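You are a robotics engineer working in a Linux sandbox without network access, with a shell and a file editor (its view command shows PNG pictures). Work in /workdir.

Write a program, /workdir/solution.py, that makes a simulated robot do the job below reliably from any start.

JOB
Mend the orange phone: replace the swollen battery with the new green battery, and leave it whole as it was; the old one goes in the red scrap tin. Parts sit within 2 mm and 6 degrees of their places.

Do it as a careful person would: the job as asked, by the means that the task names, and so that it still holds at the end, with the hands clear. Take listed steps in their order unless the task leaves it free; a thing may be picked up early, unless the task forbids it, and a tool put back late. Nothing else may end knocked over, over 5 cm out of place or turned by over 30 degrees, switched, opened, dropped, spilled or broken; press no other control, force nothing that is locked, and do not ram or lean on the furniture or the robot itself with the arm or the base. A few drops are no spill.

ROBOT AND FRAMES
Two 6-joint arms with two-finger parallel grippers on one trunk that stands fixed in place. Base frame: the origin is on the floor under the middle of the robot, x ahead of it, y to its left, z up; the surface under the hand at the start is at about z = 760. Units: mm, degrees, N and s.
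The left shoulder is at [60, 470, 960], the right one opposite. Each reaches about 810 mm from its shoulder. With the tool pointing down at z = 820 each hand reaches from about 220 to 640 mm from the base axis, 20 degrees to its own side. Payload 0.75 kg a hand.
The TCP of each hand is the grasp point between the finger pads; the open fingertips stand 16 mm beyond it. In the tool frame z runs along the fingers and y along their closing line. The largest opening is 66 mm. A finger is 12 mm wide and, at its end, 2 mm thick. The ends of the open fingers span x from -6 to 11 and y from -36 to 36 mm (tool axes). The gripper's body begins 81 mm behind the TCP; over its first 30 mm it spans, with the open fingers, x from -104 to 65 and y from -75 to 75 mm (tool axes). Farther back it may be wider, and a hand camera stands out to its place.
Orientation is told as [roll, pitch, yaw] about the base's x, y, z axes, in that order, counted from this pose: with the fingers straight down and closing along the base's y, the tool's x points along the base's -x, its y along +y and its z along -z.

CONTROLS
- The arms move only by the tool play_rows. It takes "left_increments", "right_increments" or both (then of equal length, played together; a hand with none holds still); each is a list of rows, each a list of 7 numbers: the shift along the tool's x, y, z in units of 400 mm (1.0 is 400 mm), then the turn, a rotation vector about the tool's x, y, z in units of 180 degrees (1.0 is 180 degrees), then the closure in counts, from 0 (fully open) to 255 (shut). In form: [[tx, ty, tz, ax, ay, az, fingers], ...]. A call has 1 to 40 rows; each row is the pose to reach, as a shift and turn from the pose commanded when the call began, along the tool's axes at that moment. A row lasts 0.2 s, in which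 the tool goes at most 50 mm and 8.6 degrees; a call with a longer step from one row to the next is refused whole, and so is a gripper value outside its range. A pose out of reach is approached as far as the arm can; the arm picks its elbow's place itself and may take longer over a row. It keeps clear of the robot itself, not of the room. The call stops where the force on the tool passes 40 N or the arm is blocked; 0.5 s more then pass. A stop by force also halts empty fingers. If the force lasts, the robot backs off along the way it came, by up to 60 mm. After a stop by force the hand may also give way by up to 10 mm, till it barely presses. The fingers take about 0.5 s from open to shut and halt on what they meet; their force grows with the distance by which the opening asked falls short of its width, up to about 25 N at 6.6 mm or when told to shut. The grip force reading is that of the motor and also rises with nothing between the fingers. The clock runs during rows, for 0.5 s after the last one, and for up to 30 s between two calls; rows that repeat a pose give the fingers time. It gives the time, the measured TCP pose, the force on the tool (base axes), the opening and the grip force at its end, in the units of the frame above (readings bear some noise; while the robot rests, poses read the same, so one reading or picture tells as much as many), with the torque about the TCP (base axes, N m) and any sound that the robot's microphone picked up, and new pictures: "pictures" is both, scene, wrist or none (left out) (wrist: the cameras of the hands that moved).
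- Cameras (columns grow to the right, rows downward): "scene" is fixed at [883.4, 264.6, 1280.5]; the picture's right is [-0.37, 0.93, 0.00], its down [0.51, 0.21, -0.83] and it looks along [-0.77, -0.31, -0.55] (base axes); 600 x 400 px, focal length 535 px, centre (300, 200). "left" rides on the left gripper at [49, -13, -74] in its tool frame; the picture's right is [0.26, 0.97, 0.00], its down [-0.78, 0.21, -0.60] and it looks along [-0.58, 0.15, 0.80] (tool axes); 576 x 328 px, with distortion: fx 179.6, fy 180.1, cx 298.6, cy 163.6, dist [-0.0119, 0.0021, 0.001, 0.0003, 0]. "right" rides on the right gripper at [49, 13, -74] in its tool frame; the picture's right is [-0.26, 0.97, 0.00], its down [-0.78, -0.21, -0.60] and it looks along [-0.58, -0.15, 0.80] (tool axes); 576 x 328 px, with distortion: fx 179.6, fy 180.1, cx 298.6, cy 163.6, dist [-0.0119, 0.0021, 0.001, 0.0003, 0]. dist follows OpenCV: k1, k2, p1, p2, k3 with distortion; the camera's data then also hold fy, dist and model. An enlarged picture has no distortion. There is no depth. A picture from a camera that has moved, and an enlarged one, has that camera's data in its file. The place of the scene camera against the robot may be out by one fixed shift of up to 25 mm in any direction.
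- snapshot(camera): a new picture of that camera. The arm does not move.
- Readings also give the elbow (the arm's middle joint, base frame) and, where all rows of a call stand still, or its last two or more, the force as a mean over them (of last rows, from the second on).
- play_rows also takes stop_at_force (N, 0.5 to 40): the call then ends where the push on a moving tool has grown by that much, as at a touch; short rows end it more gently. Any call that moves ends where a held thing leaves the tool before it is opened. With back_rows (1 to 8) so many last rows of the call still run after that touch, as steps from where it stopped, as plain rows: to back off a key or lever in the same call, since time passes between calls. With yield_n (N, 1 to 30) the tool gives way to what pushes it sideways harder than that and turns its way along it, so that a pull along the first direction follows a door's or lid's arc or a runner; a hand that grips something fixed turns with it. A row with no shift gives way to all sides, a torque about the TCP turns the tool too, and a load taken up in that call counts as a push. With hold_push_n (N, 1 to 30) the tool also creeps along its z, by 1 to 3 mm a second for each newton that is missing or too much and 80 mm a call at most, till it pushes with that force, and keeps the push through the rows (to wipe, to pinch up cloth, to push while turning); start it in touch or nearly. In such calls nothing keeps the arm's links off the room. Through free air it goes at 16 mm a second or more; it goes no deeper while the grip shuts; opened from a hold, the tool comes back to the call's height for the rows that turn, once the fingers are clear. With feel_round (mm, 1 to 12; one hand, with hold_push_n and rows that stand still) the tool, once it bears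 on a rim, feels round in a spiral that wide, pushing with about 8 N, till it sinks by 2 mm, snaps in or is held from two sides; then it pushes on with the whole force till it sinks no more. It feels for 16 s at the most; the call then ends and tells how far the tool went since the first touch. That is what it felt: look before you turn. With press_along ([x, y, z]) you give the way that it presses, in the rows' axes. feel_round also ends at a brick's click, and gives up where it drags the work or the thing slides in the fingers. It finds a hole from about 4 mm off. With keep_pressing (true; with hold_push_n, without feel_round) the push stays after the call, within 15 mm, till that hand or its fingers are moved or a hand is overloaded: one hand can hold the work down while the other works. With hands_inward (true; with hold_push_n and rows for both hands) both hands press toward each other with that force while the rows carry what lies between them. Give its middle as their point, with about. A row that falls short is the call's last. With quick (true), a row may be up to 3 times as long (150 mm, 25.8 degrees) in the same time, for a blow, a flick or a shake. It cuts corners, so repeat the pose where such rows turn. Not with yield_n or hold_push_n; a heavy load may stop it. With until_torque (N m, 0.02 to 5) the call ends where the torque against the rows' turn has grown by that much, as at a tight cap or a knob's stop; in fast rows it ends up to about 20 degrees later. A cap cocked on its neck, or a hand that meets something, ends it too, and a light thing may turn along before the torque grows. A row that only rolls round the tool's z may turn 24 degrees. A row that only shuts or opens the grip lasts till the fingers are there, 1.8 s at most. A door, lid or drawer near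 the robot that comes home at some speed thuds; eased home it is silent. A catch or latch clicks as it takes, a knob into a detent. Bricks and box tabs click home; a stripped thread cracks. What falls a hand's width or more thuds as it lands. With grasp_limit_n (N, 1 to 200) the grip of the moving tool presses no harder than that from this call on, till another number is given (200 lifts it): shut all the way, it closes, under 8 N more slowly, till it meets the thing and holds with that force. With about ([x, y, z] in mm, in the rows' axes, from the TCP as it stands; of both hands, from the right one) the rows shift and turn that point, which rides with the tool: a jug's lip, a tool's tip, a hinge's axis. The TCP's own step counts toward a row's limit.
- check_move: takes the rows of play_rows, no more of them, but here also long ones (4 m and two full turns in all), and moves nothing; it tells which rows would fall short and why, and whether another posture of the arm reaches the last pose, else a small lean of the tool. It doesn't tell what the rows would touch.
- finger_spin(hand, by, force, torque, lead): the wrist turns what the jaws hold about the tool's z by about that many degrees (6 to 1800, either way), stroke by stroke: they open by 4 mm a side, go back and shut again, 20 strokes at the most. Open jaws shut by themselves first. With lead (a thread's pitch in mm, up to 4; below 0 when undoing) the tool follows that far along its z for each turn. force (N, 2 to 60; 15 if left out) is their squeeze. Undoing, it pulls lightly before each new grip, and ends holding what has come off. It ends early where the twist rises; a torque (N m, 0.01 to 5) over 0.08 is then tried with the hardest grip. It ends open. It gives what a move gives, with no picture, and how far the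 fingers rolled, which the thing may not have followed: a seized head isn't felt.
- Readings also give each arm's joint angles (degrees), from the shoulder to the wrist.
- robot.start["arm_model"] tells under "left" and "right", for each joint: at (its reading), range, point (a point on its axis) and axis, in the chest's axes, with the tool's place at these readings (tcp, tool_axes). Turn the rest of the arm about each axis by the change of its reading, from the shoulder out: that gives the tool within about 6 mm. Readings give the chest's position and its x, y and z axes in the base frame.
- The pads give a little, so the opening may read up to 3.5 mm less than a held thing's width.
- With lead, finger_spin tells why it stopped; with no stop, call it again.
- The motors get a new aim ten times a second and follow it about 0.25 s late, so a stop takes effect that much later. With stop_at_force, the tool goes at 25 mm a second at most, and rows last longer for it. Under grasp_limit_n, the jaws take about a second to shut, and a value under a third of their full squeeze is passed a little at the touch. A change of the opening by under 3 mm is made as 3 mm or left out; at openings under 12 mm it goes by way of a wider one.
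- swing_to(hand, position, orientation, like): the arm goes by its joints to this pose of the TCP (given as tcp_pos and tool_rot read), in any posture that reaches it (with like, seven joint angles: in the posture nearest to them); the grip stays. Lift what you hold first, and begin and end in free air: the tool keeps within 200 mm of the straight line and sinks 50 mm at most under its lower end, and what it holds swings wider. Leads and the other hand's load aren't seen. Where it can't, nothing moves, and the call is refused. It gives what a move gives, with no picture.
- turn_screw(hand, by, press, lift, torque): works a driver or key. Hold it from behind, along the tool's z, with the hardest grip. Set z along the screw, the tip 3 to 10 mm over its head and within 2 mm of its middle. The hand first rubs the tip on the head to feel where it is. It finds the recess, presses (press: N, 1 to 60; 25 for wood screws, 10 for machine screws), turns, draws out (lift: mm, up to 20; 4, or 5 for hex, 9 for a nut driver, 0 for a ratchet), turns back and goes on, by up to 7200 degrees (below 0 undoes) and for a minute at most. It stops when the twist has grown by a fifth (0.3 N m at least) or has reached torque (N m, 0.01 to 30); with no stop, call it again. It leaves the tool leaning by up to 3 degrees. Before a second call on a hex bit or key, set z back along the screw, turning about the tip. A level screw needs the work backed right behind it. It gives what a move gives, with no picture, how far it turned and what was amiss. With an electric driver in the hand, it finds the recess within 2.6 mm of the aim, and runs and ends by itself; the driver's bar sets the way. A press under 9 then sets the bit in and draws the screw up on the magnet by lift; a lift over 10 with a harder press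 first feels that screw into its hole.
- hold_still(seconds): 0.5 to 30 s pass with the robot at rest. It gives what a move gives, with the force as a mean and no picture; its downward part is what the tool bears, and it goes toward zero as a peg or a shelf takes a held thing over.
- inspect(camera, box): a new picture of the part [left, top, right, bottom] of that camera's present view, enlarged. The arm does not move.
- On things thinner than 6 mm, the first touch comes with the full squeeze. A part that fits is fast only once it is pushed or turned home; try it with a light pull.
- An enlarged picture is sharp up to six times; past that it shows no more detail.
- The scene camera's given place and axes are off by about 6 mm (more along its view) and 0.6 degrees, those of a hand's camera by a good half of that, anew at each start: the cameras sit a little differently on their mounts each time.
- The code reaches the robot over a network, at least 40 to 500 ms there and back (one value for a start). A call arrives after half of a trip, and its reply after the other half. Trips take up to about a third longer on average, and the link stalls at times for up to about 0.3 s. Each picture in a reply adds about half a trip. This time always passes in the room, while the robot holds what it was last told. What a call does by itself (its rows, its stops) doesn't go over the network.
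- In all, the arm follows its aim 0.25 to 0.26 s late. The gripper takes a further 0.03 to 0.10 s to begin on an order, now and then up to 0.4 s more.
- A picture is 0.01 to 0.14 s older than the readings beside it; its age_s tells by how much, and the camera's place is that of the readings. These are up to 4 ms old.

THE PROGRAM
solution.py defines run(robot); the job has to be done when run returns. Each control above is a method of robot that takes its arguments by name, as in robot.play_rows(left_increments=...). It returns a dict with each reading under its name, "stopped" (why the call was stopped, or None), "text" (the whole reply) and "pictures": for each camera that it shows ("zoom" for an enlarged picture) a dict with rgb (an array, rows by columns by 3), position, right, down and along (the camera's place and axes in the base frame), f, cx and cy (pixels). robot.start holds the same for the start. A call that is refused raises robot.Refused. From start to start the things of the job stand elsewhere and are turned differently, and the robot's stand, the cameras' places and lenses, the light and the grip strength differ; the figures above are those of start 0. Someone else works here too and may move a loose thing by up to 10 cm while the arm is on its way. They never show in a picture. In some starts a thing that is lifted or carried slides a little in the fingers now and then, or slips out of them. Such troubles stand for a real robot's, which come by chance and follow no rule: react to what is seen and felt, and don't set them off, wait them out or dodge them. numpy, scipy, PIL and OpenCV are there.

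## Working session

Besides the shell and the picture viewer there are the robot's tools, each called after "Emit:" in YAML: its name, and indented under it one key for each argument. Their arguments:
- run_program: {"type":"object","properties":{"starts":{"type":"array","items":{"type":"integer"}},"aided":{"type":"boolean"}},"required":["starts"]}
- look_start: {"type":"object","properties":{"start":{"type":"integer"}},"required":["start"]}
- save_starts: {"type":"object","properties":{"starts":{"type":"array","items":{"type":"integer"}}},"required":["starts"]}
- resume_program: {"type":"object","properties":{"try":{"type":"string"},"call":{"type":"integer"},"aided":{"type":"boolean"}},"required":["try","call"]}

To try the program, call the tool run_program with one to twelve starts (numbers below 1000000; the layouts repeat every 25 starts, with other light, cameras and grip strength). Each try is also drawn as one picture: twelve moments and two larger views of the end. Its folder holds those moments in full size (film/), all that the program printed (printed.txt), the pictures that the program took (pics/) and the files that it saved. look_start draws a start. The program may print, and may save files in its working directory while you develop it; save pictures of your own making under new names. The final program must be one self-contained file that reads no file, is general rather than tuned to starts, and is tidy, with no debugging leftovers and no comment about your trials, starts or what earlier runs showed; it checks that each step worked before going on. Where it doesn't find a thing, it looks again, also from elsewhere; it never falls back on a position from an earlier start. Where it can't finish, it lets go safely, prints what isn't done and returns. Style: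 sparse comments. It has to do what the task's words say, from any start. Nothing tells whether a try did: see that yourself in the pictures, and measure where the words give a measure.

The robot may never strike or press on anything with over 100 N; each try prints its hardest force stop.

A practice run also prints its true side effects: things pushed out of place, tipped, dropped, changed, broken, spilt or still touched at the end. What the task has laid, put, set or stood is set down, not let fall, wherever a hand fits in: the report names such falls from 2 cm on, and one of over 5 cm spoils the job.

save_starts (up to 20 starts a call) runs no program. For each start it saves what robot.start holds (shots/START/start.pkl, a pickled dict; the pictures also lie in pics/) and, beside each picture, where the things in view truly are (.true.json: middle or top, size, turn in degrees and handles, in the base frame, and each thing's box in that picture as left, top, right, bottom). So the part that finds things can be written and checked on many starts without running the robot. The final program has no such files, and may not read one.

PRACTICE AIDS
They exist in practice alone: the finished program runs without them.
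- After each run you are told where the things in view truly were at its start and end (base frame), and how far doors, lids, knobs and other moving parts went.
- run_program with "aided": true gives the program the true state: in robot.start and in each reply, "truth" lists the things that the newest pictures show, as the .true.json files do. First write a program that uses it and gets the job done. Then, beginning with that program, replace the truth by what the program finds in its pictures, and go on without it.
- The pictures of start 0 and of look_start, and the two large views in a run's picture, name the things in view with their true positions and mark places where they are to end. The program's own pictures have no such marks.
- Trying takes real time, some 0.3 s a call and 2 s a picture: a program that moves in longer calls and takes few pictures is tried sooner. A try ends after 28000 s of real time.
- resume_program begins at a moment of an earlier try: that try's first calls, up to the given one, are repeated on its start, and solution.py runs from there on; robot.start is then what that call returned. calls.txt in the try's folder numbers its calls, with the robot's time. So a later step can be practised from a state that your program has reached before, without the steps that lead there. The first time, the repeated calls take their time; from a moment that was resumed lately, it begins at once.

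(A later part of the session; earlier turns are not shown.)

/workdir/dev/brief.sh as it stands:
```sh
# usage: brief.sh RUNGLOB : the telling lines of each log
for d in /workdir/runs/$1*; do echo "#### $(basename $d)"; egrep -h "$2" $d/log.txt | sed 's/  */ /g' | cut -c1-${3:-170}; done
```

```bash
cd /workdir; sh dev/brief.sh 036 '^==|Trouble|pull|misfit|press |NOT|MOVED|at call|heard|shift' 140
```

```text
#### 036_start1
== find the things (call 0, t 0.0)
 shift [-13.9 -0.2 0. ]
== take off the door (call 15, t 29.7)
#66 t112.6 left at [451.8 26.8 770.6] lag [-3.8 4.2 -9.7] F [-2.6 2.9 -0.8] open 47.1 ['heard: pop']
 pull 1.48 [-2.6 2.9 -0.8] holder [439.8 -1.8 764.1] [-0.7 -0.7 15. ] heard: pop
== put the swollen battery in the tin (call 84, t 146.3)
#113 t188.3 left at [453.6 30.7 768.5] lag [-1.5 0.2 -6.6] F [ 3.1 -2.9 0.1] open 33.0 ['heard: pop']
 pull 3.83 [-1.5 1.5 -0.6] holder [441. -1.1 762.4] [ 1.8 1.9 22.1] heard: pop
== fit the new battery (call 139, t 232.6)
 misfit [ 0.3 0.3 0.1 0.3 0.9 -0.4]
#191 t296.0 right at [448. 38.4 772.3] lag [ 2.4 10.5 22.9] F [ 0.9 1.5 10.6] open 32.7 ['heard: snap']
 press [448. 38.4 772.3] [ 0.9 1.5 10.6] heard: snap
== refit the door (call 197, t 308.7)
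 misfit [-0.4 0.1 2.4 -0. 0.7 0.1]
 left NOT settled [-0.9 -1.2 1.7] [-0.2 -0.2 -0.3] F [ 4.4 -3.5 0.9]
 misfit [-0.7 -0.2 1.9 0.1 1. -0.2]
 press [454.6 31.1 772.7] [-1.5 0.1 11.2] 
 press [454.3 31.3 772.5] [-0.8 -1.1 14.8] 
 press [454.4 31.6 772.5] [ 2.2 -3.2 16.1] 
 press [454.1 31.7 772.1] [-0.4 -0.6 18.9] 
#262 t386.0 left at [454.1 32. 771.1] lag [ 9.1 -21. 38.4] F [-0.2 -1.3 20.5] open 47.1 ['heard: snap']
 press [454.1 32. 771.1] [-0.2 -1.3 20.5] heard: snap
== put the phone back (call 268, t 399.0)
#### 036_start2
== find the things (call 0, t 0.0)
 shift [-3. -9.5 0. ]
== take off the door (call 15, t 30.4)
#69 t115.1 left at [441.4 79.8 771.9] lag [-4.1 4.2 -7.9] F [-2.4 2.3 0. ] open 47.0 ['heard: pop']
 pull 1.58 [-2.4 2.3 0. ] holder [437.6 45.4 763.2] [-0.6 -0.1 19.4] heard: pop
== put the swollen battery in the tin (call 87, t 148.0)
 left NOT settled [-0.4 -0.5 0.7] [-0.1 -0. 0.1] F [ 0.7 -0.2 3.2]
#124 t197.3 left at [441.8 83.5 770.1] lag [-1.5 1.4 -1.2] F [-2.8 2.8 0.2] open 32.8 ['heard: pop']
 pull 2.88 [-2.4 3. -0.5] holder [438.1 46.1 763.2] [-1.3 -1. 20.7] heard: pop
== fit the new battery (call 149, t 240.3)
 left NOT settled [-1.1 -0. -1.2] [ 0. 0.2 -0.2] F [ 2.3 -1.8 -2. ]
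 misfit [ 0.9 0. 1.3 0.1 -0.3 0.2]
 press [442.1 83.2 772.7] [-0.9 0.2 6.9] 
 press [441.4 83.6 772.4] [-0. -0.9 7.7] 
 press [441.5 83.7 772. ] [-1. -0.1 12.1] 
#191 t292.3 left at [441.3 83.5 771.3] lag [ 6.5 -9.1 20.8] F [-1.6 0.9 15.2] open 32.8 ['heard: snap']
 press [441.3 83.5 771.3] [-1.6 0.9 15.2] heard: snap
== refit the door (call 197, t 304.7)
 left NOT settled [1.7 1.2 0.9] [-0. -0.2 -0.1] F [-1.8 1.9 1.6]
 misfit [0.6 0.1 1.4 0.1 0.1 0.2]
 press [441.6 81.1 772.9] [-1.7 1.7 9.7] 
 press [441.7 81.1 772.8] [-0.8 1.4 13.4] 
 press [441.6 81.1 772.6] [-0.1 0.3 16. ] 
#240 t357.0 left at [441.4 81.2 771.5] lag [12.3 -9.1 25. ] F [ 0.8 -0.5 17.1] open 47.0 ['heard: snap']
 press [441.4 81.2 771.5] [ 0.8 -0.5 17.1] heard: snap
== put the phone back (call 246, t 369.8)
#### 036_start3
== find the things (call 0, t 0.0)
 #14 scene phone MOVED to [ 363.5 -169.7 753.7 1.8 -0.6 6.9] from [ 377.6 -151.1 760. 0. 0. 7.6] [[0.91, 0.97], [0.91, 0.97]]
 shift [10.4 14.9 0. ]
== take off the door (call 15, t 21.4)
 pull 0.1 [ 0.1 0.6 -1.5] holder [350.9 31.6 762.6] [ 0.6 1.2 19.8] 
 pull 0.1 [ 0.4 -0.1 -2.6] holder [350.9 31.6 762.6] [ 0.9 0.8 20.1] 
#70 t88.4 left at [349.9 64.4 772.2] lag [ -5.2 6.7 -10.9] F [-2.3 4.5 -0.4] open 47.0 ['heard: pop']
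 pull 1.83 [-2.3 4.5 -0.4] holder [351. 31.4 762.6] [ 1.1 1.6 19.5] heard: pop
== put the swollen battery in the tin (call 88, t 119.7)
#120 t155.6 left at [349.7 65. 769. ] lag [-1.9 1.6 -2.8] F [ 0.1 -0.2 -1.5] open 32.9 ['heard: pop']
 pull 1.33 [-0.5 0.8 -1.7] holder [350.3 28.5 762.6] [ 3.6 5.2 19. ] heard: pop
== fit the new battery (call 144, t 189.6)
 misfit [ 0.2 -0.1 1.7 0.1 0.3 0.3]
 press [351.9 69.1 769.3] [-0.8 -2. 10.5] 
 press [351.7 68.8 769.3] [-1.2 -1.8 12.8] 
 press [351.7 68.9 769.2] [ 1.6 1.9 14.9] 
 press [351.8 68.9 768.9] [ 2.4 3.9 19.6] 
 press [351.9 68.7 768.9] [ 2.4 3.2 22.9] 
 press [351.8 68.6 768.9] [ 1.3 1.9 24.2] 
 press [351.8 68.5 768.9] [-0.2 -0.6 24.9] 
 misfit [ 0.9 0. 1.3 -0.4 2.4 -0.2]
 press [353.8 74.1 775. ] [-1.6 -4. 8.5] 
 press [353.3 73.9 774.9] [-1.2 -2.8 12.4] 
#207 t258.0 right at [353.7 73.7 774. ] lag [ 8.4 8.5 23.2] F [-1.4 -2.9 15. ] open 0.0 ['heard: snap']
 press [353.7 73.7 774. ] [-1.4 -2.9 15. ] heard: snap
== refit the door (call 211, t 267.5)
 misfit [-0.7 -0.2 1.1 0.1 -0.1 0.9]
 press [353.1 62.9 770.7] [ 0.2 -0.9 8.6] 
 press [353.1 62.7 770.5] [-0.6 -0.2 12.6] 
 press [353.1 62.8 770.4] [-0.2 -0.9 15.2] 
 press [353. 62.8 770.4] [ 0.8 -1.6 18.1] 
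#246 t301.9 left at [353. 62.9 768.9] lag [ 10.1 -18.3 27.7] F [ 0.5 -1.6 19.4] open 47.0 ['heard: snap']
 press [353. 62.9 768.9] [ 0.5 -1.6 19.4] heard: snap
== put the phone back (call 252, t 312.9)
#### 036_start5
== find the things (call 0, t 0.0)
 shift [-19.8 3.7 0. ]
 #17 scene phone MOVED to [424.7 24.8 755.4 -0.7 1. 12.9] from [447.1 20.7 760. 0. 0. 12.9] [[0.97, 0.81], [0.89, 0.81]]
 #17 scene new MOVED to [391.8 -76.4 771.5 0.7 -0.8 -20.8] from [414.4 -79.7 776. 0. 0. -21. ] [[1.17, 0.91], [1.0, 0.91]]
== take off the door (call 17, t 26.2)
 pull 0.26 [ 0.2 -1.2 -8.4] holder [296.4 -23.7 763.4] [ 0.3 0.9 19.1] 
#85 t100.4 left at [305.7 7.7 771.8] lag [ -3.6 6.2 -21.7] F [-1.1 2. -1.5] open 47.0 ['heard: pop']
 pull 1.96 [-1.1 2. -1.5] holder [296.5 -23.8 763.3] [-0.1 0.8 18.1] heard: pop
== put the swollen battery in the tin (call 107, t 131.0)
#138 t162.9 left at [304.1 13.8 766.5] lag [ -1.7 2.5 -14.9] F [-0.9 1.9 -0.4] open 33.0 ['heard: pop']
 pull 2.18 [-1.2 2.5 -1.1] holder [296.4 -21.4 762.5] [-2.8 -4.2 19.2] heard: pop
== fit the new battery (call 163, t 197.6)
 misfit [-0.1 -0. 0.8 0.1 0. 0.8]
 press [308.5 17.1 770.8] [ 0.3 -1.8 8.1] 
 press [308.6 17.2 770.7] [-0. -1.6 14.5] 
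#194 t231.1 right at [309. 16.9 769.6] lag [ 9.1 8.6 22.3] F [ 1.8 2. 14.4] open 33.0 ['heard: snap']
 press [309. 16.9 769.6] [ 1.8 2. 14.4] heard: snap
== refit the door (call 200, t 240.9)
 misfit [-0.6 -0.2 1.9 -0.1 0.6 0.2]
 press [310.9 15.4 773.1] [ 1.1 -1.7 6.7] 
 press [311.2 15.5 773.3] [ 0.2 -0.7 7.6] 
 press [310.5 16.3 773. ] [ 0.5 -1.2 11.5] 
 press [310.5 16. 772.8] [ 0.3 -0.6 16.1] 
 press [310.5 16. 772.3] [ 0.4 -0.8 17.6] 
#238 t277.6 left at [310.6 16. 771.2] lag [ 12.7 -18.1 20.1] F [ 1.9 -2.7 19.2] open 47.0 ['heard: snap']
 press [310.6 16. 771.2] [ 1.9 -2.7 19.2] heard: snap
== put the phone back (call 244, t 288.5)
Trouble: stopped in row 6 (left hand): the held thing left the tool; the commanded pose is now the measured one
 at call 257 [('left', array([304.4, 10. , 800.4]), 0.0, array([-0.4, -0.1, -3.4])), ('right', array([ 298.7, -278.3, 964.6]), 65.9, array([
 left NOT settled [-2.2 -0.9 -2.1] [0.4 0.2 0.3] F [-0.3 0.7 -1.2]
```

```bash
cd /workdir && cat mk.sh && wc -l src/*.py && cat src/job.py
```

```text
cat src/geo.py src/see.py src/arm.py src/bench.py src/plan.py src/dev.py src/job.py $(for a in "$@"; do echo src/$a.py; done) > solution.py
python3 -m py_compile solution.py
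  272 src/arm.py
   77 src/bench.py
  122 src/dev.py
   86 src/geo.py
  404 src/job.py
  146 src/plan.py
  272 src/see.py
   66 src/x1.py
   32 src/x2.py
   44 src/x3.py
   33 src/x4.py
   29 src/x5.py
   45 src/xh.py
 1628 total


CARRY = BENCH + 36
LOOK = 45
ATTEMPTS = 7


class Job:
    def __init__(s, robot):
        s.robot, s.rig = robot, Rig(robot)
        s.hands = s.rig.hands
        s.site = site = Site(s.hands)
        s.phone, s.door, s.old, s.new, s.tin = site.phone, site.door, site.old, site.new, site.tin
        s.scene = Picture(robot.start['pictures']['scene'])
        s.shift, s.home = np.zeros(3), None

    # Seeing

    def survey(s, fresh=False):
        """Checks the places of the loose things with the scene camera; the hands look for what it misses."""
        s.scene = Picture(s.robot.snapshot(camera='scene')['pictures']['scene'])
        s.scene.place[:3, 3] += s.shift
        for thing in s.site.lying(but=s.site.rest):
            if thing is s.old and not thing.misses:
                continue
            T = find(s.scene, thing.kind, thing.T, 330 if thing.misses else 130)
            seen(s, None, s.scene, thing, T, s.scene.found, 'scene')  #DEV
            if thing.misses > (T is not None):
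                s.hunt(thing)
            elif T is not None and (fresh or thing.misses or moved(T, thing.T)):
                thing.T = pose(*cast(s.scene.place[:3, 3], T[:3, 3], thing.T[2, 3]), yaw=heading(T))
        if s.new.within is None and s.new.T[2, 3] > BENCH + REST.top - 4:
            s.site.rest.T = raised(level(s.new.T), BENCH - s.new.T[2, 3])

    def hunt(s, thing):
        stands = sorted(lattice((280, 380), (-200, -70, 70, 200)), key=lambda p: np.linalg.norm(p + (60, 0) - thing.T[:2, 3]))
        for x, y in stands:
            hand = s.hands[int(y < 0)]
            s.fly(hand, tips(x, y, BENCH + 110))
            pic = s.view(hand)
            s.park(hand)
            for z in (thing.T[2, 3], BENCH):
                T = find(pic, thing.kind, pose(x + 60, y, z, yaw=heading(thing.T)), 180)
                note('hunt', thing.name, x, y, pic.found)  #DEV
                if T is not None:
                    thing.T, thing.misses = T, 0
                    return
        raise Trouble(f'the {thing.name} is not to be seen')

    def view(s, hand, around=None, part=None):
        """A picture in which the part that the hand holds is measured anew and then left out."""
        part = part or s.site.held(hand)
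        pic = hand.picture(around if around is None or part is None else np.vstack([around, part.box()]))
        if part:
            T, share = fit(pic, part.T, part.kind.edges, (8, 4, 3, 2), (20, 20, 20, 10, 10, 10))
            seen(s, hand, pic, part, T, share, 'held')  #DEV
            if share > 0.5:
                part.T = T
            pic.hide(part.box())
        return pic

    def look(s, hand, thing, wide=False, part=None):
        T, tilt = thing.T, 15 if wide else 1
        if wide:
            pic = s.view(hand, part=part)
            T = find(pic, thing.kind, T, 130)
            seen(s, hand, pic, thing, T, pic.found, 'wide')  #DEV
        if T is not None and thing.kind.edges:
            pic = s.view(hand, apply(T, thing.kind.corners), part)
            T, share = fit(pic, T, thing.kind.edges, (10, 6, 3, 2), (50, 50, 50, tilt, tilt, 20))
            seen(s, hand, pic, thing, T, share, 'zoom')  #DEV
            T = T if share > 0.45 else None
        if T is None:
            thing.misses += 1
            raise Trouble(f'the {thing.name} is not where it was')
        if wide and thing is s.phone and lean_of(T) < 10 and abs(T[2, 3] - BENCH) < 18:
            T = hand.true_up(T)
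            note(hand.side, 'skew', rel(frame(hand.skew))[3:], 'lift', hand.lift)  #DEV
        thing.T, thing.misses = T, 0

    def approach(s, hand, thing, go):
        """Goes to where a thing should be and looks, until it is there."""
        for _ in range(3):
            expected = thing.T
            go()
            s.look(hand, thing, wide=True)
            if not moved(thing.T, expected):
                return
        raise Trouble(f'the {thing.name} does not stay put')

    def visit(s, thing):
        _, hand, grip, _ = cheapest([s.site.route(thing, thing.T, [thing.T])], f'way to reach the {thing.name}')
        s.approach(hand, thing, lambda: s.fly(hand, raised(level(thing.T) @ grip, LOOK + 15)))
        return hand

    # Moving

    def fly(s, hand, goal):
        way = [raised(T, BENCH + 70 - T[2, 3]) for T in (hand.T, goal) if T[2, 3] < BENCH + 62]
        hand.travel(*way, goal)

    def park(s, hand):
        goal = s.site.parking(hand, s.scene.place[:3, 3])
        if np.linalg.norm((goal - hand.T)[:3, 3]) > 30:
            hand.asked = WIDE
            s.fly(hand, goal)

    def take(s, hand, thing, grip):
        sight = s.phone if thing is s.door and thing.within is s.phone else thing
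        planned, hand.asked = thing.T, thing.kind.width + PLAY
        s.approach(hand, sight, lambda: s.fly(hand, raised(thing.T @ grip, LOOK)))
        if moved(thing.T, planned):
            raise Trouble(f'the {thing.name} lies elsewhere')
        above = thing.kind.top + 6 - grip[2, 3]
        hand.travel(thing.T @ raised(grip, above + 4))
        hand.settle(thing.T @ raised(grip, above), (2, 2, 3))
        s.look(hand, sight)
        for _ in range(3):
            hand.settle(thing.T @ grip, (1, 1, 0.7))
            s.look(hand, sight)
            off = np.abs(error(inv(thing.T) @ hand.T, grip))
            if np.all(off < (2, 2, 1.2, 3, 4, 3)):
                break
        if np.any(off[:3] > (5, 4, 2.5)):
            raise Trouble(f'the fingers do not get to the {thing.name}')
        hand.jaws(0)
        if not hand.grips(thing.kind):
            raise Trouble(f'the fingers missed the {thing.name}')
        s.look(hand, sight)

    def release(s, hand):
        if hand.asked == 0:
            hand.relax()
            hand.jaws(min(hand.opening + PLAY, WIDE))
        thing = s.site.held(hand)
        if thing:
            thing.pass_to(None)
        if hand.T[2, 3] < BENCH + 45:
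            hand.travel(raised(hand.T, BENCH + 55 - hand.T[2, 3]))

    def carry(s, thing, goal):
        """Brings a held thing over a goal, just high enough to clear all that lies on the bench."""
        hand = thing.within
        for T, speed in ((thing.T, 8), (goal, 15)):
            hand.travel(raised(T, CARRY - T[2, 3]) @ inv(thing.place), speed=speed)
            if not hand.grips(thing.kind):
                raise Trouble(f'the {thing.name} has slipped')

    def lay(s, thing, goal):
        hand = thing.within
        s.view(hand, thing.box())
        hand.travel(raised(goal, 9) @ inv(thing.place), speed=10)
        hand.lower(raised(goal, -12) @ inv(thing.place))
        s.release(hand)
        thing.T = goal
        s.look(hand, thing, wide=True)

    def put(s, thing, goal):
        s.carry(thing, goal)
        s.lay(thing, goal)

    def fetch(s, thing, goals):
        """Takes a thing with a hand and a grip that get it to one of the goals, by way of the bench if need be."""
        if s.site.route(thing, thing.T, goals)[0] == np.inf:
            stop = s.site.stopover(thing, goals)
            hand = s.fetch(thing, [stop])
            s.put(thing, stop)
            s.park(hand)
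        cost, hand, grip, _ = cheapest([s.site.route(thing, thing.T, goals)], f'grip for the {thing.name}')
        note('fetch', thing.name, hand.side, reltip(grip), cost)  #DEV
        s.take(hand, thing, grip)
        thing.pass_to(hand)
        return hand

    def pull_out(s, part):
        """One hand holds the phone down while the other pulls a latched part off it."""
        if s.site.roles(s.phone.T)[0] + s.site.hindrance(s.phone, s.phone.T, HOLD) > 2.5 or not s.site.clear(s.phone):
            s.shift_phone(s.site.workplace())
        _, holder, worker = cheapest([s.site.roles(s.phone.T)], 'way to reach the phone with both hands')
        s.take(holder, s.phone, HOLD)
        for _ in range(6):
            if holder.force[2] < 17:
                holder.load((holder.force[2] - 21) * 0.6)
        s.rig.heard = ''
        s.take(worker, part, part.pull)
        start, place = worker.T, inv(worker.T) @ part.T
        try:
            worker.relax()
            for force in [4] + [1.5] * 15:
                worker.load(force)
                note('pull', worker.T[2, 3] - start[2, 3], worker.force, 'holder', holder.T[:3, 3], holder.force, s.rig.heard)  #DEV
                if 'pop' in s.rig.heard or worker.T[2, 3] > start[2, 3] + 10:
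                    break
        finally:
            risen = worker.T[2, 3] > start[2, 3] + 10 and abs(worker.force[2]) < 6 and holder.grips(s.phone.kind)
            if 'pop' in s.rig.heard or risen:
                s.site.unlatch(part, worker, place)
        if part.within is s.phone:
            raise Trouble(f'the {part.name} did not come loose')
        worker.travel(raised(start, 22), speed=5)
        s.release(holder)
        s.park(holder)

    def shift_phone(s, goal):
        note('phone to', rel(goal))  #DEV
        hand = s.fetch(s.phone, [goal])
        if s.home is None:
            s.home = level(s.phone.T)
        s.put(s.phone, goal)
        s.park(hand)

    def misfit(s, part):
        """How far a part is from its seat, against what a snap needs."""
        off = undelta(inv(s.phone.T @ part.seat) @ part.T)
        note('misfit', off)  #DEV
        return (np.abs(off) / (1.3, 1.0, 2.0, 5, 4, 2.5)).max()

    def press(s, hand, part, steps):
        s.rig.heard = ''
        try:
            hand.lower(raised(hand.T, -2), 1.2)
            for _ in range(steps):
                if 'snap' in s.rig.heard:
                    break
                hand.load(-3)
                note('press', hand.T[:3, 3], hand.force, s.rig.heard)  #DEV
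        finally:
            if 'snap' in s.rig.heard:
                s.site.latch(part)
        hand.relax()

    def seat(s, part):
        def aim(back, up):
            return s.phone.T @ pose(-back * (part is s.door), 0, up) @ part.seat @ inv(part.place)

        hand = s.fetch(part, [s.phone.T @ part.seat])
        s.approach(hand, s.phone, lambda: s.carry(part, s.phone.T @ pose(-12) @ part.seat))
        hand.travel(aim(4, 14), speed=10)
        hand.settle(aim(3, 9), (1.5, 1.5, 2))
        for attempt in range(5):
            s.look(hand, s.phone)
            hand.settle(aim(1.5, 4), (0.6, 0.6, 1))
            s.look(hand, s.phone)
            hand.lower(aim(0.6, -3), 1.2)
            s.look(hand, s.phone)
            if s.misfit(part) < 1 + 0.2 * attempt:
                s.press(hand, part, 7)
                break
        s.release(hand)
        if part.within is None:
            s.look(hand, s.phone, part=part)
            if s.misfit(part) > 2:
                raise Trouble(f'the {part.name} is not in its seat')
            top = part.T @ tips(part.kind.middle - 2, 0, part.kind.top) @ frame((inv(part.T) @ hand.T @ DOWN)[:3, :3])
            top = frame(hand.T[:3, :3], top[:3, 3])
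            hand.jaws(0)
            hand.travel(raised(top, 8), speed=10)
            hand.settle(raised(top, 5), (2, 2, 2))
            hand.lower(raised(top, -5))
            s.press(hand, part, 9)
            hand.asked = WIDE
            s.release(hand)
        if part.within is None:
            raise Trouble(f'the {part.name} did not snap in')
        s.look(hand, s.phone)

    def empty_hands(s):
        for hand in s.hands:
            if hand.asked == 0:
                hand.relax()
        for hand in sorted(s.hands, key=lambda h: s.site.held(h) is not None):
            thing = s.site.held(hand)
            if thing:
                hand.jaws(0)
                if hand.grips(thing.kind):
                    s.put(thing, s.site.aside(thing))
                else:
                    thing.pass_to(None)
                    thing.T = pose(*thing.T[:2, 3], BENCH, yaw=heading(thing.T))
            s.release(hand)
            s.park(hand)

    def recover(s):
        """Leaves both hands empty and parked, and what they held on the bench."""
        for _ in range(4):
            try:
                return s.empty_hands()
            except (Trouble, s.robot.Refused) as trouble:
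                print('Trouble:', trouble)
                troubled(s)  #DEV
        for hand in s.hands:
            with contextlib.suppress(Trouble, s.robot.Refused):
                if s.site.held(hand):
                    hand.lower(raised(hand.T, -60), 3)
                s.release(hand)

    # The steps

    def get_ready(s):
        """Finds the things, then lines up the hands' cameras with the fingers and the scene camera with the hands."""
        site = s.site
        for thing in (s.phone, s.new, s.tin):
            T = find(s.scene, thing.kind, thing.T, 330)
            if T is not None:
                thing.T, thing.misses = pose(*cast(s.scene.place[:3, 3], T[:3, 3], thing.T[2, 3]), yaw=heading(T)), 0
        site.rest.T = raised(s.new.T, -REST.top)
        site.bench = Bench(s.scene, site.lying())
        for hand in s.hands:
            s.park(hand)
        for hand in s.hands:
            s.calibrate(hand)
            s.park(hand)
        s.survey()
        s.park(s.visit(s.phone))
        T = s.phone.T
        s.survey(fresh=True)
        shift = np.r_[(T - s.phone.T)[:2, 3], 0]
        note('shift', shift)  #DEV
        if np.linalg.norm(shift) > 60:
            raise Trouble('the cameras disagree about the phone')
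        s.shift += shift
        site.bench.shift = s.shift
        s.survey(fresh=True)

    def calibrate(s, hand):
        ground = Thing('ground', Kind(-20, 70, 65, 0))
        stands = [(cost + hand.strain(T @ tips(z=90)) + np.linalg.norm((T - hand.T)[:2, 3]) / 300, T)
                  for cost, T in s.site.places(ground, (-30, 0, 30))]
        for cost, T in sorted(stands, key=lambda stand: stand[0])[:100:20] + [(0, pose(330, 0, BENCH))]:
            if cost < np.inf:
                s.fly(hand, T @ tips(z=90))
                if hand.calibrate():
                    return
        raise Trouble(f'the {hand.side} camera does not make out its fingers')

    def open_phone(s):
        if s.door.within is s.phone:
            s.pull_out(s.door)
        elif s.site.clear(s.door):
            return
        else:
            s.fetch(s.door, [s.door.T])
        s.put(s.door, s.site.aside(s.door))

    def scrap_old(s):
        def goal():
            grip = inv(s.old.place)
            return cheapest(((hand.strain(hand.T, T @ grip), T) for T in s.site.in_tin()), 'way to the tin')[1]

        if s.old.within is s.phone:
            s.pull_out(s.old)
        else:
            s.park(s.visit(s.old))
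            if s.site.scrapped():
                return s.old.pass_to(s.tin)
            s.fetch(s.old, s.site.in_tin())
        hand = s.old.within
        s.approach(hand, s.tin, lambda: s.carry(s.old, goal()))
        s.put(s.old, goal())
        if not s.site.scrapped():
            raise Trouble('the swollen battery is not in the tin')
        s.old.pass_to(s.tin)

    def fit_new(s):
        if s.new.within is None:
            s.seat(s.new)

    def shut_phone(s):
        if s.door.within is None:
            s.seat(s.door)

    def put_back(s):
        goal = s.site.near(s.phone, s.home) if s.home is not None else s.phone.T
        if moved(s.phone.T, goal):
            s.shift_phone(goal)

    def attempt(s, step):
        for _ in range(ATTEMPTS):
            try:
                if s.site.bench:
                    s.survey()
                step()
                for hand in s.hands:
                    s.park(hand)
                return True
            except (Trouble, s.robot.Refused) as trouble:
                print('Trouble:', trouble)
                troubled(s)  #DEV
                s.recover()
        return False


def run(robot):
    robot = Counted(robot)  #DEV
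    job = Job(robot)
    steps = [('find the things', job.get_ready), ('take off the door', job.open_phone),
             ('put the swollen battery in the tin', job.scrap_old), ('fit the new battery', job.fit_new),
             ('refit the door', job.shut_phone), ('put the phone back', job.put_back)]
    for k, (name, step) in enumerate(steps):
        begin(job, name)  #DEV
        if not job.attempt(step):
            print('Not done:', ', '.join(name for name, _ in steps[k:]))
            return
    print('Done.')
```

```bash
cd /workdir && cat src/geo.py src/see.py
```

```text
"""Replaces the swollen battery of the orange phone.

Lengths are in mm and angles in degrees. A thing's frame lies at the middle of its underside,
x toward the lens or the contacts; the door's frame is the phone's, raised to the deck.
"""
import contextlib
import math

import cv2
import numpy as np
from scipy.spatial.transform import Rotation


class Trouble(Exception):
    pass


def frame(R=np.eye(3), p=(0, 0, 0)):
    T = np.eye(4)
    T[:3, :3], T[:3, 3] = R, p
    return T


def pose(x=0, y=0, z=0, roll=0, pitch=0, yaw=0):
    return frame(Rotation.from_euler('xyz', (roll, pitch, yaw), degrees=True).as_matrix(), (x, y, z))


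def inv(T):
    return frame(T[:3, :3].T, -T[:3, :3].T @ T[:3, 3])


def apply(T, P):
    return np.asarray(P, float) @ T[:3, :3].T + T[:3, 3]


def delta(x):
    return frame(Rotation.from_rotvec(x[3:], degrees=True).as_matrix(), x[:3])


def undelta(T):
    return np.r_[T[:3, 3], Rotation.from_matrix(T[:3, :3]).as_rotvec(degrees=True)]


def error(A, B):
    """Shift and turn from B to A, in the axes that both are given in."""
    return np.r_[A[:3, 3] - B[:3, 3], Rotation.from_matrix(A[:3, :3] @ B[:3, :3].T).as_rotvec(degrees=True)]


def upright(axes):
    U, _, V = np.linalg.svd(np.array(axes, float).T)
    return U @ V


def heading(T):
    return np.degrees(np.arctan2(T[1, 0], T[0, 0]))


def lean_of(T):
    return np.degrees(np.arccos(np.clip(T[2, 2], -1, 1)))


def level(T):
    return pose(*T[:3, 3], yaw=heading(T))


def raised(T, dz):
    return frame(p=(0, 0, dz)) @ T


def moved(A, B, by=22, turn=15):
    return np.linalg.norm((A - B)[:2, 3]) > by or abs((heading(A) - heading(B) + 180) % 360 - 180) > turn


def lattice(*axes):
    return np.stack(np.meshgrid(*axes, indexing='ij'), -1).reshape(-1, len(axes)).astype(float)


BENCH = 760
DOWN = frame(np.diag([-1.0, 1.0, -1.0]))
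TIP = frame(p=(4.5, 0, 16))


def tips(x=0, y=0, z=0, pitch=0, yaw=0):
    """A pose of the fingertips; a positive pitch leans the hand away from its camera."""
    return pose(x, y, z, 0, pitch, yaw) @ DOWN


ORANGE, RED, GREEN, GREY, DARK = range(5)
CELL = 2.0


def rise(x, low, high):
    return np.clip((x - low) / (high - low), 0, 1)


def sample(image, uv, outside=None):
    flat = uv.reshape(len(uv), -1, 2).astype(np.float32)
    border = dict(borderMode=cv2.BORDER_REPLICATE) if outside is None else dict(borderValue=outside)
    return cv2.remap(image, flat, None, cv2.INTER_LINEAR, **border).reshape(uv.shape[:-1] + image.shape[2:])


class Picture:
    """For each colour, a picture holds how likely a pixel has it and a shade that falls at its edges."""

    def __init__(s, data, place=None):
        s.data = data
        s.rgb = data['rgb'].astype(np.float32)
        s.place = frame(upright([data['right'], data['down'], data['along']]), data['position']) if place is None else place
        s.hidden = np.zeros(s.rgb.shape[:2], np.float32)
        r, g, b = cv2.split(cv2.GaussianBlur(s.rgb, (0, 0), 0.8))
        total = r + g + b + 30
        redness, yellowness = (r - g) / total, (g - b) / total
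        warm = rise(redness - 0.45 * yellowness, 0.055, 0.085)
        hue = rise(yellowness / np.maximum(redness, 0.01), 0.2, 0.35)
        light = total / total[total > total.mean()].mean()
        lit, bright = rise(light, 0.25, 0.4), rise(light, 0.35, 0.65)
        s.likely = [warm * hue * lit, warm * (1 - hue), rise(-redness, 0.01, 0.04) * lit,
                    bright * rise(np.abs(redness) + yellowness, 0.11, 0.07), 1 - bright]
        around = cv2.GaussianBlur(total, (0, 0), 4) + 30
        shade = 6 * (r - g) / around
        s.shades = [shade, shade, -shade, 10 * (b - 0.55 * r) / around, -np.sqrt(total / 100)]

    def pixels(s, P):
        d = s.data
        C = apply(inv(s.place), P)
        x, y = (C[..., i] / np.maximum(C[..., 2], 1) for i in (0, 1))
        if 'dist' in d:
            k1, k2, p1, p2, k3 = d['dist']
            r = np.minimum(x * x + y * y, 5)
            x, y = x * k + 2 * p1 * x * y + p2 * (r + 2 * x * x), y * k + p1 * (r + 2 * y * y) + 2 * p2 * x * y
        return np.stack([d['cx'] - 0.5 + d['f'] * x, d['cy'] - 0.5 + d.get('fy', d['f']) * y], -1)

    def hide(s, P):
        """Marks what lies behind the convex body with these corners."""
        hull = cv2.convexHull(np.clip(s.pixels(P), -5000, 5000).astype(np.int32))
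        cv2.fillConvexPoly(s.hidden, hull, 1)

    def shows(s, uv):
        return sample(s.hidden, uv, outside=1) < 0.01


def outline(u0, u1, half, r0=0.0, r1=0.0, step=1.5):
    """Points and outward normals round a rectangle with corner radii r0 at u0 and r1 at u1."""
    out = []
    for u, r, s in ((u0, r0, -1), (u1, r1, 1)):
        out += [(u, v, s, 0) for v in np.arange(-half + r + step / 2, half - r, step)]
        for t in (-1, 1):
            for a in np.arange(step / 2, r * np.pi / 2, step) / max(r, 1e-6):
                nu, nv = s * np.cos(a), t * np.sin(a)
                out.append((u - s * r + r * nu, t * (half - r) + r * nv, nu, nv))
    for t in (-1, 1):
        out += [(u, t * half, 0, t) for u in np.arange(u0 + r0 + step / 2, u1 - r1, step)]
    return np.array(out, float)


def walls(points, low, high, colour):
    """Edges of an upright wall: its foot where it faces the camera, its top where it doesn't."""
    u = points[:, 0]
    return np.c_[points, low + 0 * u, high + 0 * u, colour + 0 * u]


def prism(*parts):
    E = np.vstack(parts)

    def edges(eye):
        near = ((eye[:2] - E[:, :2]) * E[:, 2:4]).sum(1) > 0
        N = np.c_[E[:, 2:4], np.zeros(len(E))]
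        return np.c_[E[:, :2], np.where(near, E[:, 4], E[:, 5])], N, np.cross(N, (0, 0, 1.0)), E[:, 6].astype(int)
    return edges


def finger_edges(opening):
    P, N, D = [], [], []
    for s in (-1, 1):
        y = s * opening / 2
        for start, along, normal in (((5, y, 0), (-10, 0, 0), (0, 0, 1)),
                                     ((-5, y, 0), (-3.7, s * 0.95, -12), (-1, 0, 0.3)),
                                     ((5, y + s * 1.7, 0), (2.44, s * 5.2, -12), (0, s, 0.65))):
            P.append(start + np.linspace(0.12, 0.88, 16)[:, None] * along)
            N.append(np.tile(normal, (16, 1)))
            D.append(np.tile(along, (16, 1)) / 12)
    return lambda eye: (np.vstack(P), np.vstack(N).astype(float), np.vstack(D), np.full(96, DARK))


def finger_corners(opening, side, depths=(0, 75)):
    return np.array([(x, side * (opening / 2 + y), 0.5 - d) for d in depths
                     for x in (-5.5 - 0.31 * d, 5.5 + 0.2 * d) for y in (0.08 * d - 0.5, 2.2 + 0.43 * d)])


def area(u0, u1, half, weight):
    P = lattice(np.arange(u0 + 0.5, u1), np.arange(0.5 - half, half))
    return np.c_[P, np.full(len(P), weight / len(P))]


def ring(u0, u1, half, weight):
    P = np.vstack([outline(u0 - d, u1 + d, half + d, step=1)[:, :2] for d in range(3, 10)])
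    return np.c_[P, np.full(len(P), -weight / len(P))]


def patch(u0, u1, half, weight=1.0):
    """Weighted points that favour a colour inside a rectangle and its absence round it."""
    return np.vstack([area(u0, u1, half, weight), ring(u0, u1, half, weight)])


def between(u, low, high):
    return (u > low) & (u < high)


class Kind:
    """A thing's box, patches of colour and edges; if it looks the same turned about a middle, a spot may tell."""

    def __init__(s, u0, u1, half, top, patches=None, edges=None, middle=None, spot=None, face=None):
        s.low, s.high = np.array([u0, -half, 0.0]), np.array([u1, half, top])
        s.top, s.width = top, 2 * half
        s.corners = lattice(*zip(s.low - 0.7, s.high + 0.7))
        s.sole = lattice(np.linspace(u0, u1, 9), np.linspace(-half, half, 5), (0,))
        s.patches, s.edges, s.middle, s.spot, s.face = patches, edges, middle, spot, face or top


def kinds():
    whole = outline(-56, 56, 24, 9, 9)
    cap, door = outline(26.3, 56, 24, 0, 9), outline(-56, 25.8, 24, 9, 0)
    lens = walls(outline(39.4, 48.6, 4.6, 4.6, 4.6) * (1, 1, -1, -1), 14.1, 14.1, ORANGE)
    body = whole[whole[:, 0] < 24]
    label = outline(-26.5, 22.4, 17)

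    def skirt(points, top):
        return np.where(between(points[:, 0], -42, -18), top, top - 5)

    def battery(colour, spot):
        edges = prism(walls(label, np.where(label[:, 2] > 0, 5.2, 0), 5.2, colour))
        return Kind(-26.5, 26.5, 17, 5.2, {colour: patch(-26.5, 22.4, 17, 1.25)}, edges, -2, spot)

    return (
        Kind(-56, 56, 24, 14, {ORANGE: patch(-56, 56, 24)},
             prism(walls(whole, np.where(whole[:, 0] > 26, 6.5, skirt(whole, 14)), 14, ORANGE), lens), 0, (44, 3, 3)),
        Kind(-56, 56, 24, 14, {ORANGE: patch(26, 56, 24, 0.6), DARK: np.vstack([area(-54, -38, 22, 0.4), ring(-56, 56, 24, 0.4)])},
             prism(walls(cap, np.where(cap[:, 2] < 0, 14, 6.5), 14, ORANGE), lens,
                   walls(body, 0, np.where(between(body[:, 0], -27, 7), 6.5, 9), DARK)), face=12),
        Kind(-56, 25.8, 24, 5, {ORANGE: patch(-56, 25.8, 24)}, prism(walls(door, skirt(door, 5), 5, ORANGE)), -15, (-45, 3, 6)),
        battery(GREEN, (-19, 3, 9)), battery(GREY, None),
        Kind(-55, 55, 45, 22, {RED: patch(-57, 57, 47)}, middle=0, face=11),
        Kind(-40, 40, 30, 16))


SHUT, OPEN, DOOR, NEW, OLD, TIN, REST = kinds()


def search(pic, kind, near, reach):
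    """Level poses whose patches suit the picture, with their scores: the best by another pose, then the best in reach."""
    span = np.arange(-reach - 80, reach + 80.1, CELL)
    P = near[:3, 3] + lattice(span, span, (kind.face,)).reshape(len(span), -1, 3)
    uv = pic.pixels(P)
    shown = pic.shows(uv)
    maps = {c: np.where(shown, sample(pic.likely[c], uv), 0.3).astype(np.float32) for c in kind.patches}
    away = np.hypot(*np.meshgrid(span, span))
    close, far = [], []
    for turn in range(-180, 180, 5) if kind.middle is None else range(-90, 90, 5):
        yaw = heading(near) + turn
        score = np.where(away > reach, -9, -away / 4000)
        for colour, points in kind.patches.items():
            kernel = np.zeros((91, 91), np.float32)
            cells = np.round(points[:, :2] @ pose(yaw=yaw)[:2, :2].T / CELL + 45).astype(int)
            np.add.at(kernel, tuple(cells.T), points[:, 2])
            score += cv2.filter2D(maps[colour], -1, kernel)
        for found, part in [(far, score)] + [(close, np.where(away < 16, score, -9))] * (abs(turn) <= 10):
            found.append((part.max(), pose(*P.reshape(-1, 3)[part.argmax(), :2], near[2, 3], yaw=yaw)))
    best = [max(close, key=lambda f: f[0])]
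    for score, T in sorted(far, key=lambda f: -f[0]):
        if len(best) < 5 and all(score > other or moved(T, kept, 15, 25) for other, kept in best):
            best.append((score, T))
    return best


def facing(pic, T, kind, like):
    """The pose or the same end for end: whichever has the spot in its place, else the one more like another."""
    both = [T] if kind.middle is None else [T, T @ pose(2 * kind.middle, yaw=180)]
    if kind.spot is None:
        return max(both, key=lambda A: A[:3, 0] @ like[:3, 0])
    u, du, dv = kind.spot
    spot = lattice(np.linspace(u - du, u + du, 9), np.linspace(-dv, dv, 9), (kind.top,))
    shade = pic.shades[next(iter(kind.patches))]
    return min(both, key=lambda A: sample(shade, pic.pixels(apply(A, spot))).mean())


def normals(pic, T, P, N, D):
    uv = pic.pixels(apply(T, P))
    t = pic.pixels(apply(T, P + 0.05 * D)) - uv
    n = np.c_[t[:, 1], -t[:, 0]] / (np.linalg.norm(t, axis=1)[:, None] + 1e-9)
    return uv, n * np.sign(((pic.pixels(apply(T, P + 0.05 * N)) - uv) * n).sum(1))[:, None]


def best_shift(pic, T, edges, shifts, gap):
    """The shift that puts the strongest steps of darkness on these edges."""
    P, N, D, _ = edges(None)
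    n = normals(pic, T, P, N, D)[1][:, None]
    uv = pic.pixels(apply(T, P[:, None] + shifts))
    soft = cv2.GaussianBlur(pic.shades[DARK], (0, 0), gap / 2)
    step = sample(soft, uv - gap * n) - sample(soft, uv + gap * n)
    return T @ frame(p=shifts[(np.clip(step, -1, 1) * pic.shows(uv)).sum(0).argmax()])


def halfway(pic, uv, n):
    """How far along n the colour is half way from one side's to the other's."""
    offset = np.zeros(len(uv))
    for _ in range(2):
        c = sample(pic.rgb, uv[:, None] + (offset[:, None] + np.arange(-3, 3.1, 0.5))[..., None] * n[:, None])
        inner, outer = c[:, :2].mean(1), c[:, -2:].mean(1)
        share = np.einsum('ijk,ik->ij', c[:, 2:-2] - outer[:, None], inner - outer) / (((inner - outer) ** 2).sum(1)[:, None] + 1)
        offset = np.clip(offset + (np.clip(share, -0.2, 1.2).mean(1) - 0.5) * 4.5, -2, 2)
    return offset


def fit(pic, T, edges, radii, sigma):
    """Draws a thing's edges onto those of the picture. Gives the pose and the share of edges found."""
    prior = T
    for radius in radii:
        P, N, D, colour = edges(apply(inv(T), pic.place[:3, 3]))
        uv, n = normals(pic, T, P, N, D)
        shown = pic.shows(uv + 2 * n) & pic.shows(uv - 2 * n)
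        if shown.sum() < 30:
            return T, 0.0
        s = np.arange(-radius - 1, radius + 1.01, 0.5)
        line = uv[:, None] + s[None, :, None] * n[:, None]
        profile, clear = np.zeros(line.shape[:2]), pic.shows(line)
        for c in np.unique(colour):
            profile[colour == c] = sample(pic.shades[c], line[colour == c])
        step = (profile[:, :-4] - profile[:, 4:]) * clear[:, :-4] * clear[:, 4:]
        k = np.clip(step.argmax(1), 1, step.shape[1] - 2)
        a, b, c = (step[np.arange(len(k)), k + j] for j in (-1, 0, 1))
        ok = shown & (b >= a) & (b >= c) & (b > 0.07)
        target = (uv * n).sum(1) + s[k + 2] + halfway(pic, uv + s[k + 2, None] * n, n)
        for turn in range(5):
            at = (pic.pixels(apply(T, P)) * n).sum(1)
            J = np.stack([(pic.pixels(apply(T @ delta(e * 0.01), P)) * n).sum(1) - at for e in np.eye(6)], 1) / 0.01
            scale = max(0.5, radius / (2 + 2 * turn))
            w = ok * np.clip(b / 0.25, 0, 1) / (1 + ((target - at) / scale) ** 2) ** 2
            hold = np.diag((4 * scale / np.asarray(sigma, float)) ** 2)
            T = T @ delta(np.linalg.solve(J.T @ (J * w[:, None]) + hold, J.T @ (w * (target - at)) + hold @ undelta(inv(T) @ prior)))
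    pic.last = dict(uv=uv, ok=ok, shown=shown, res=target - at, P=P, b=b)  #DEV
    return T, (ok & (np.abs(target - at) < 1.5)).sum() / shown.sum()


def find(pic, kind, near, reach):
    """The pose of a thing that lies within reach of another pose, or None."""
    found = []
    for score, T in search(pic, kind, near, reach):
        share = 0.8
        if score > 0.25 and kind.edges:
            sigma = (20, 20, 10, 3, 3, 10)
            T = facing(pic, fit(pic, T, kind.edges, (6, 4, 3), sigma)[0], kind, near)
            T, share = fit(pic, T, kind.edges, (4, 3), sigma)
        if score > 0.25 and share > 0.4 and score + share > 1.1:
            found.append((score + share, T, score, share))
    pic.found = np.round([f[2:] for f in sorted(found, key=lambda f: -f[0])], 2).tolist()  #DEV
    if found and kind.edges: fit(pic, max(found, key=lambda f: f[0])[1], kind.edges, (3,), sigma)  #DEV
    return max(found, key=lambda f: f[0])[1] if found else None
```

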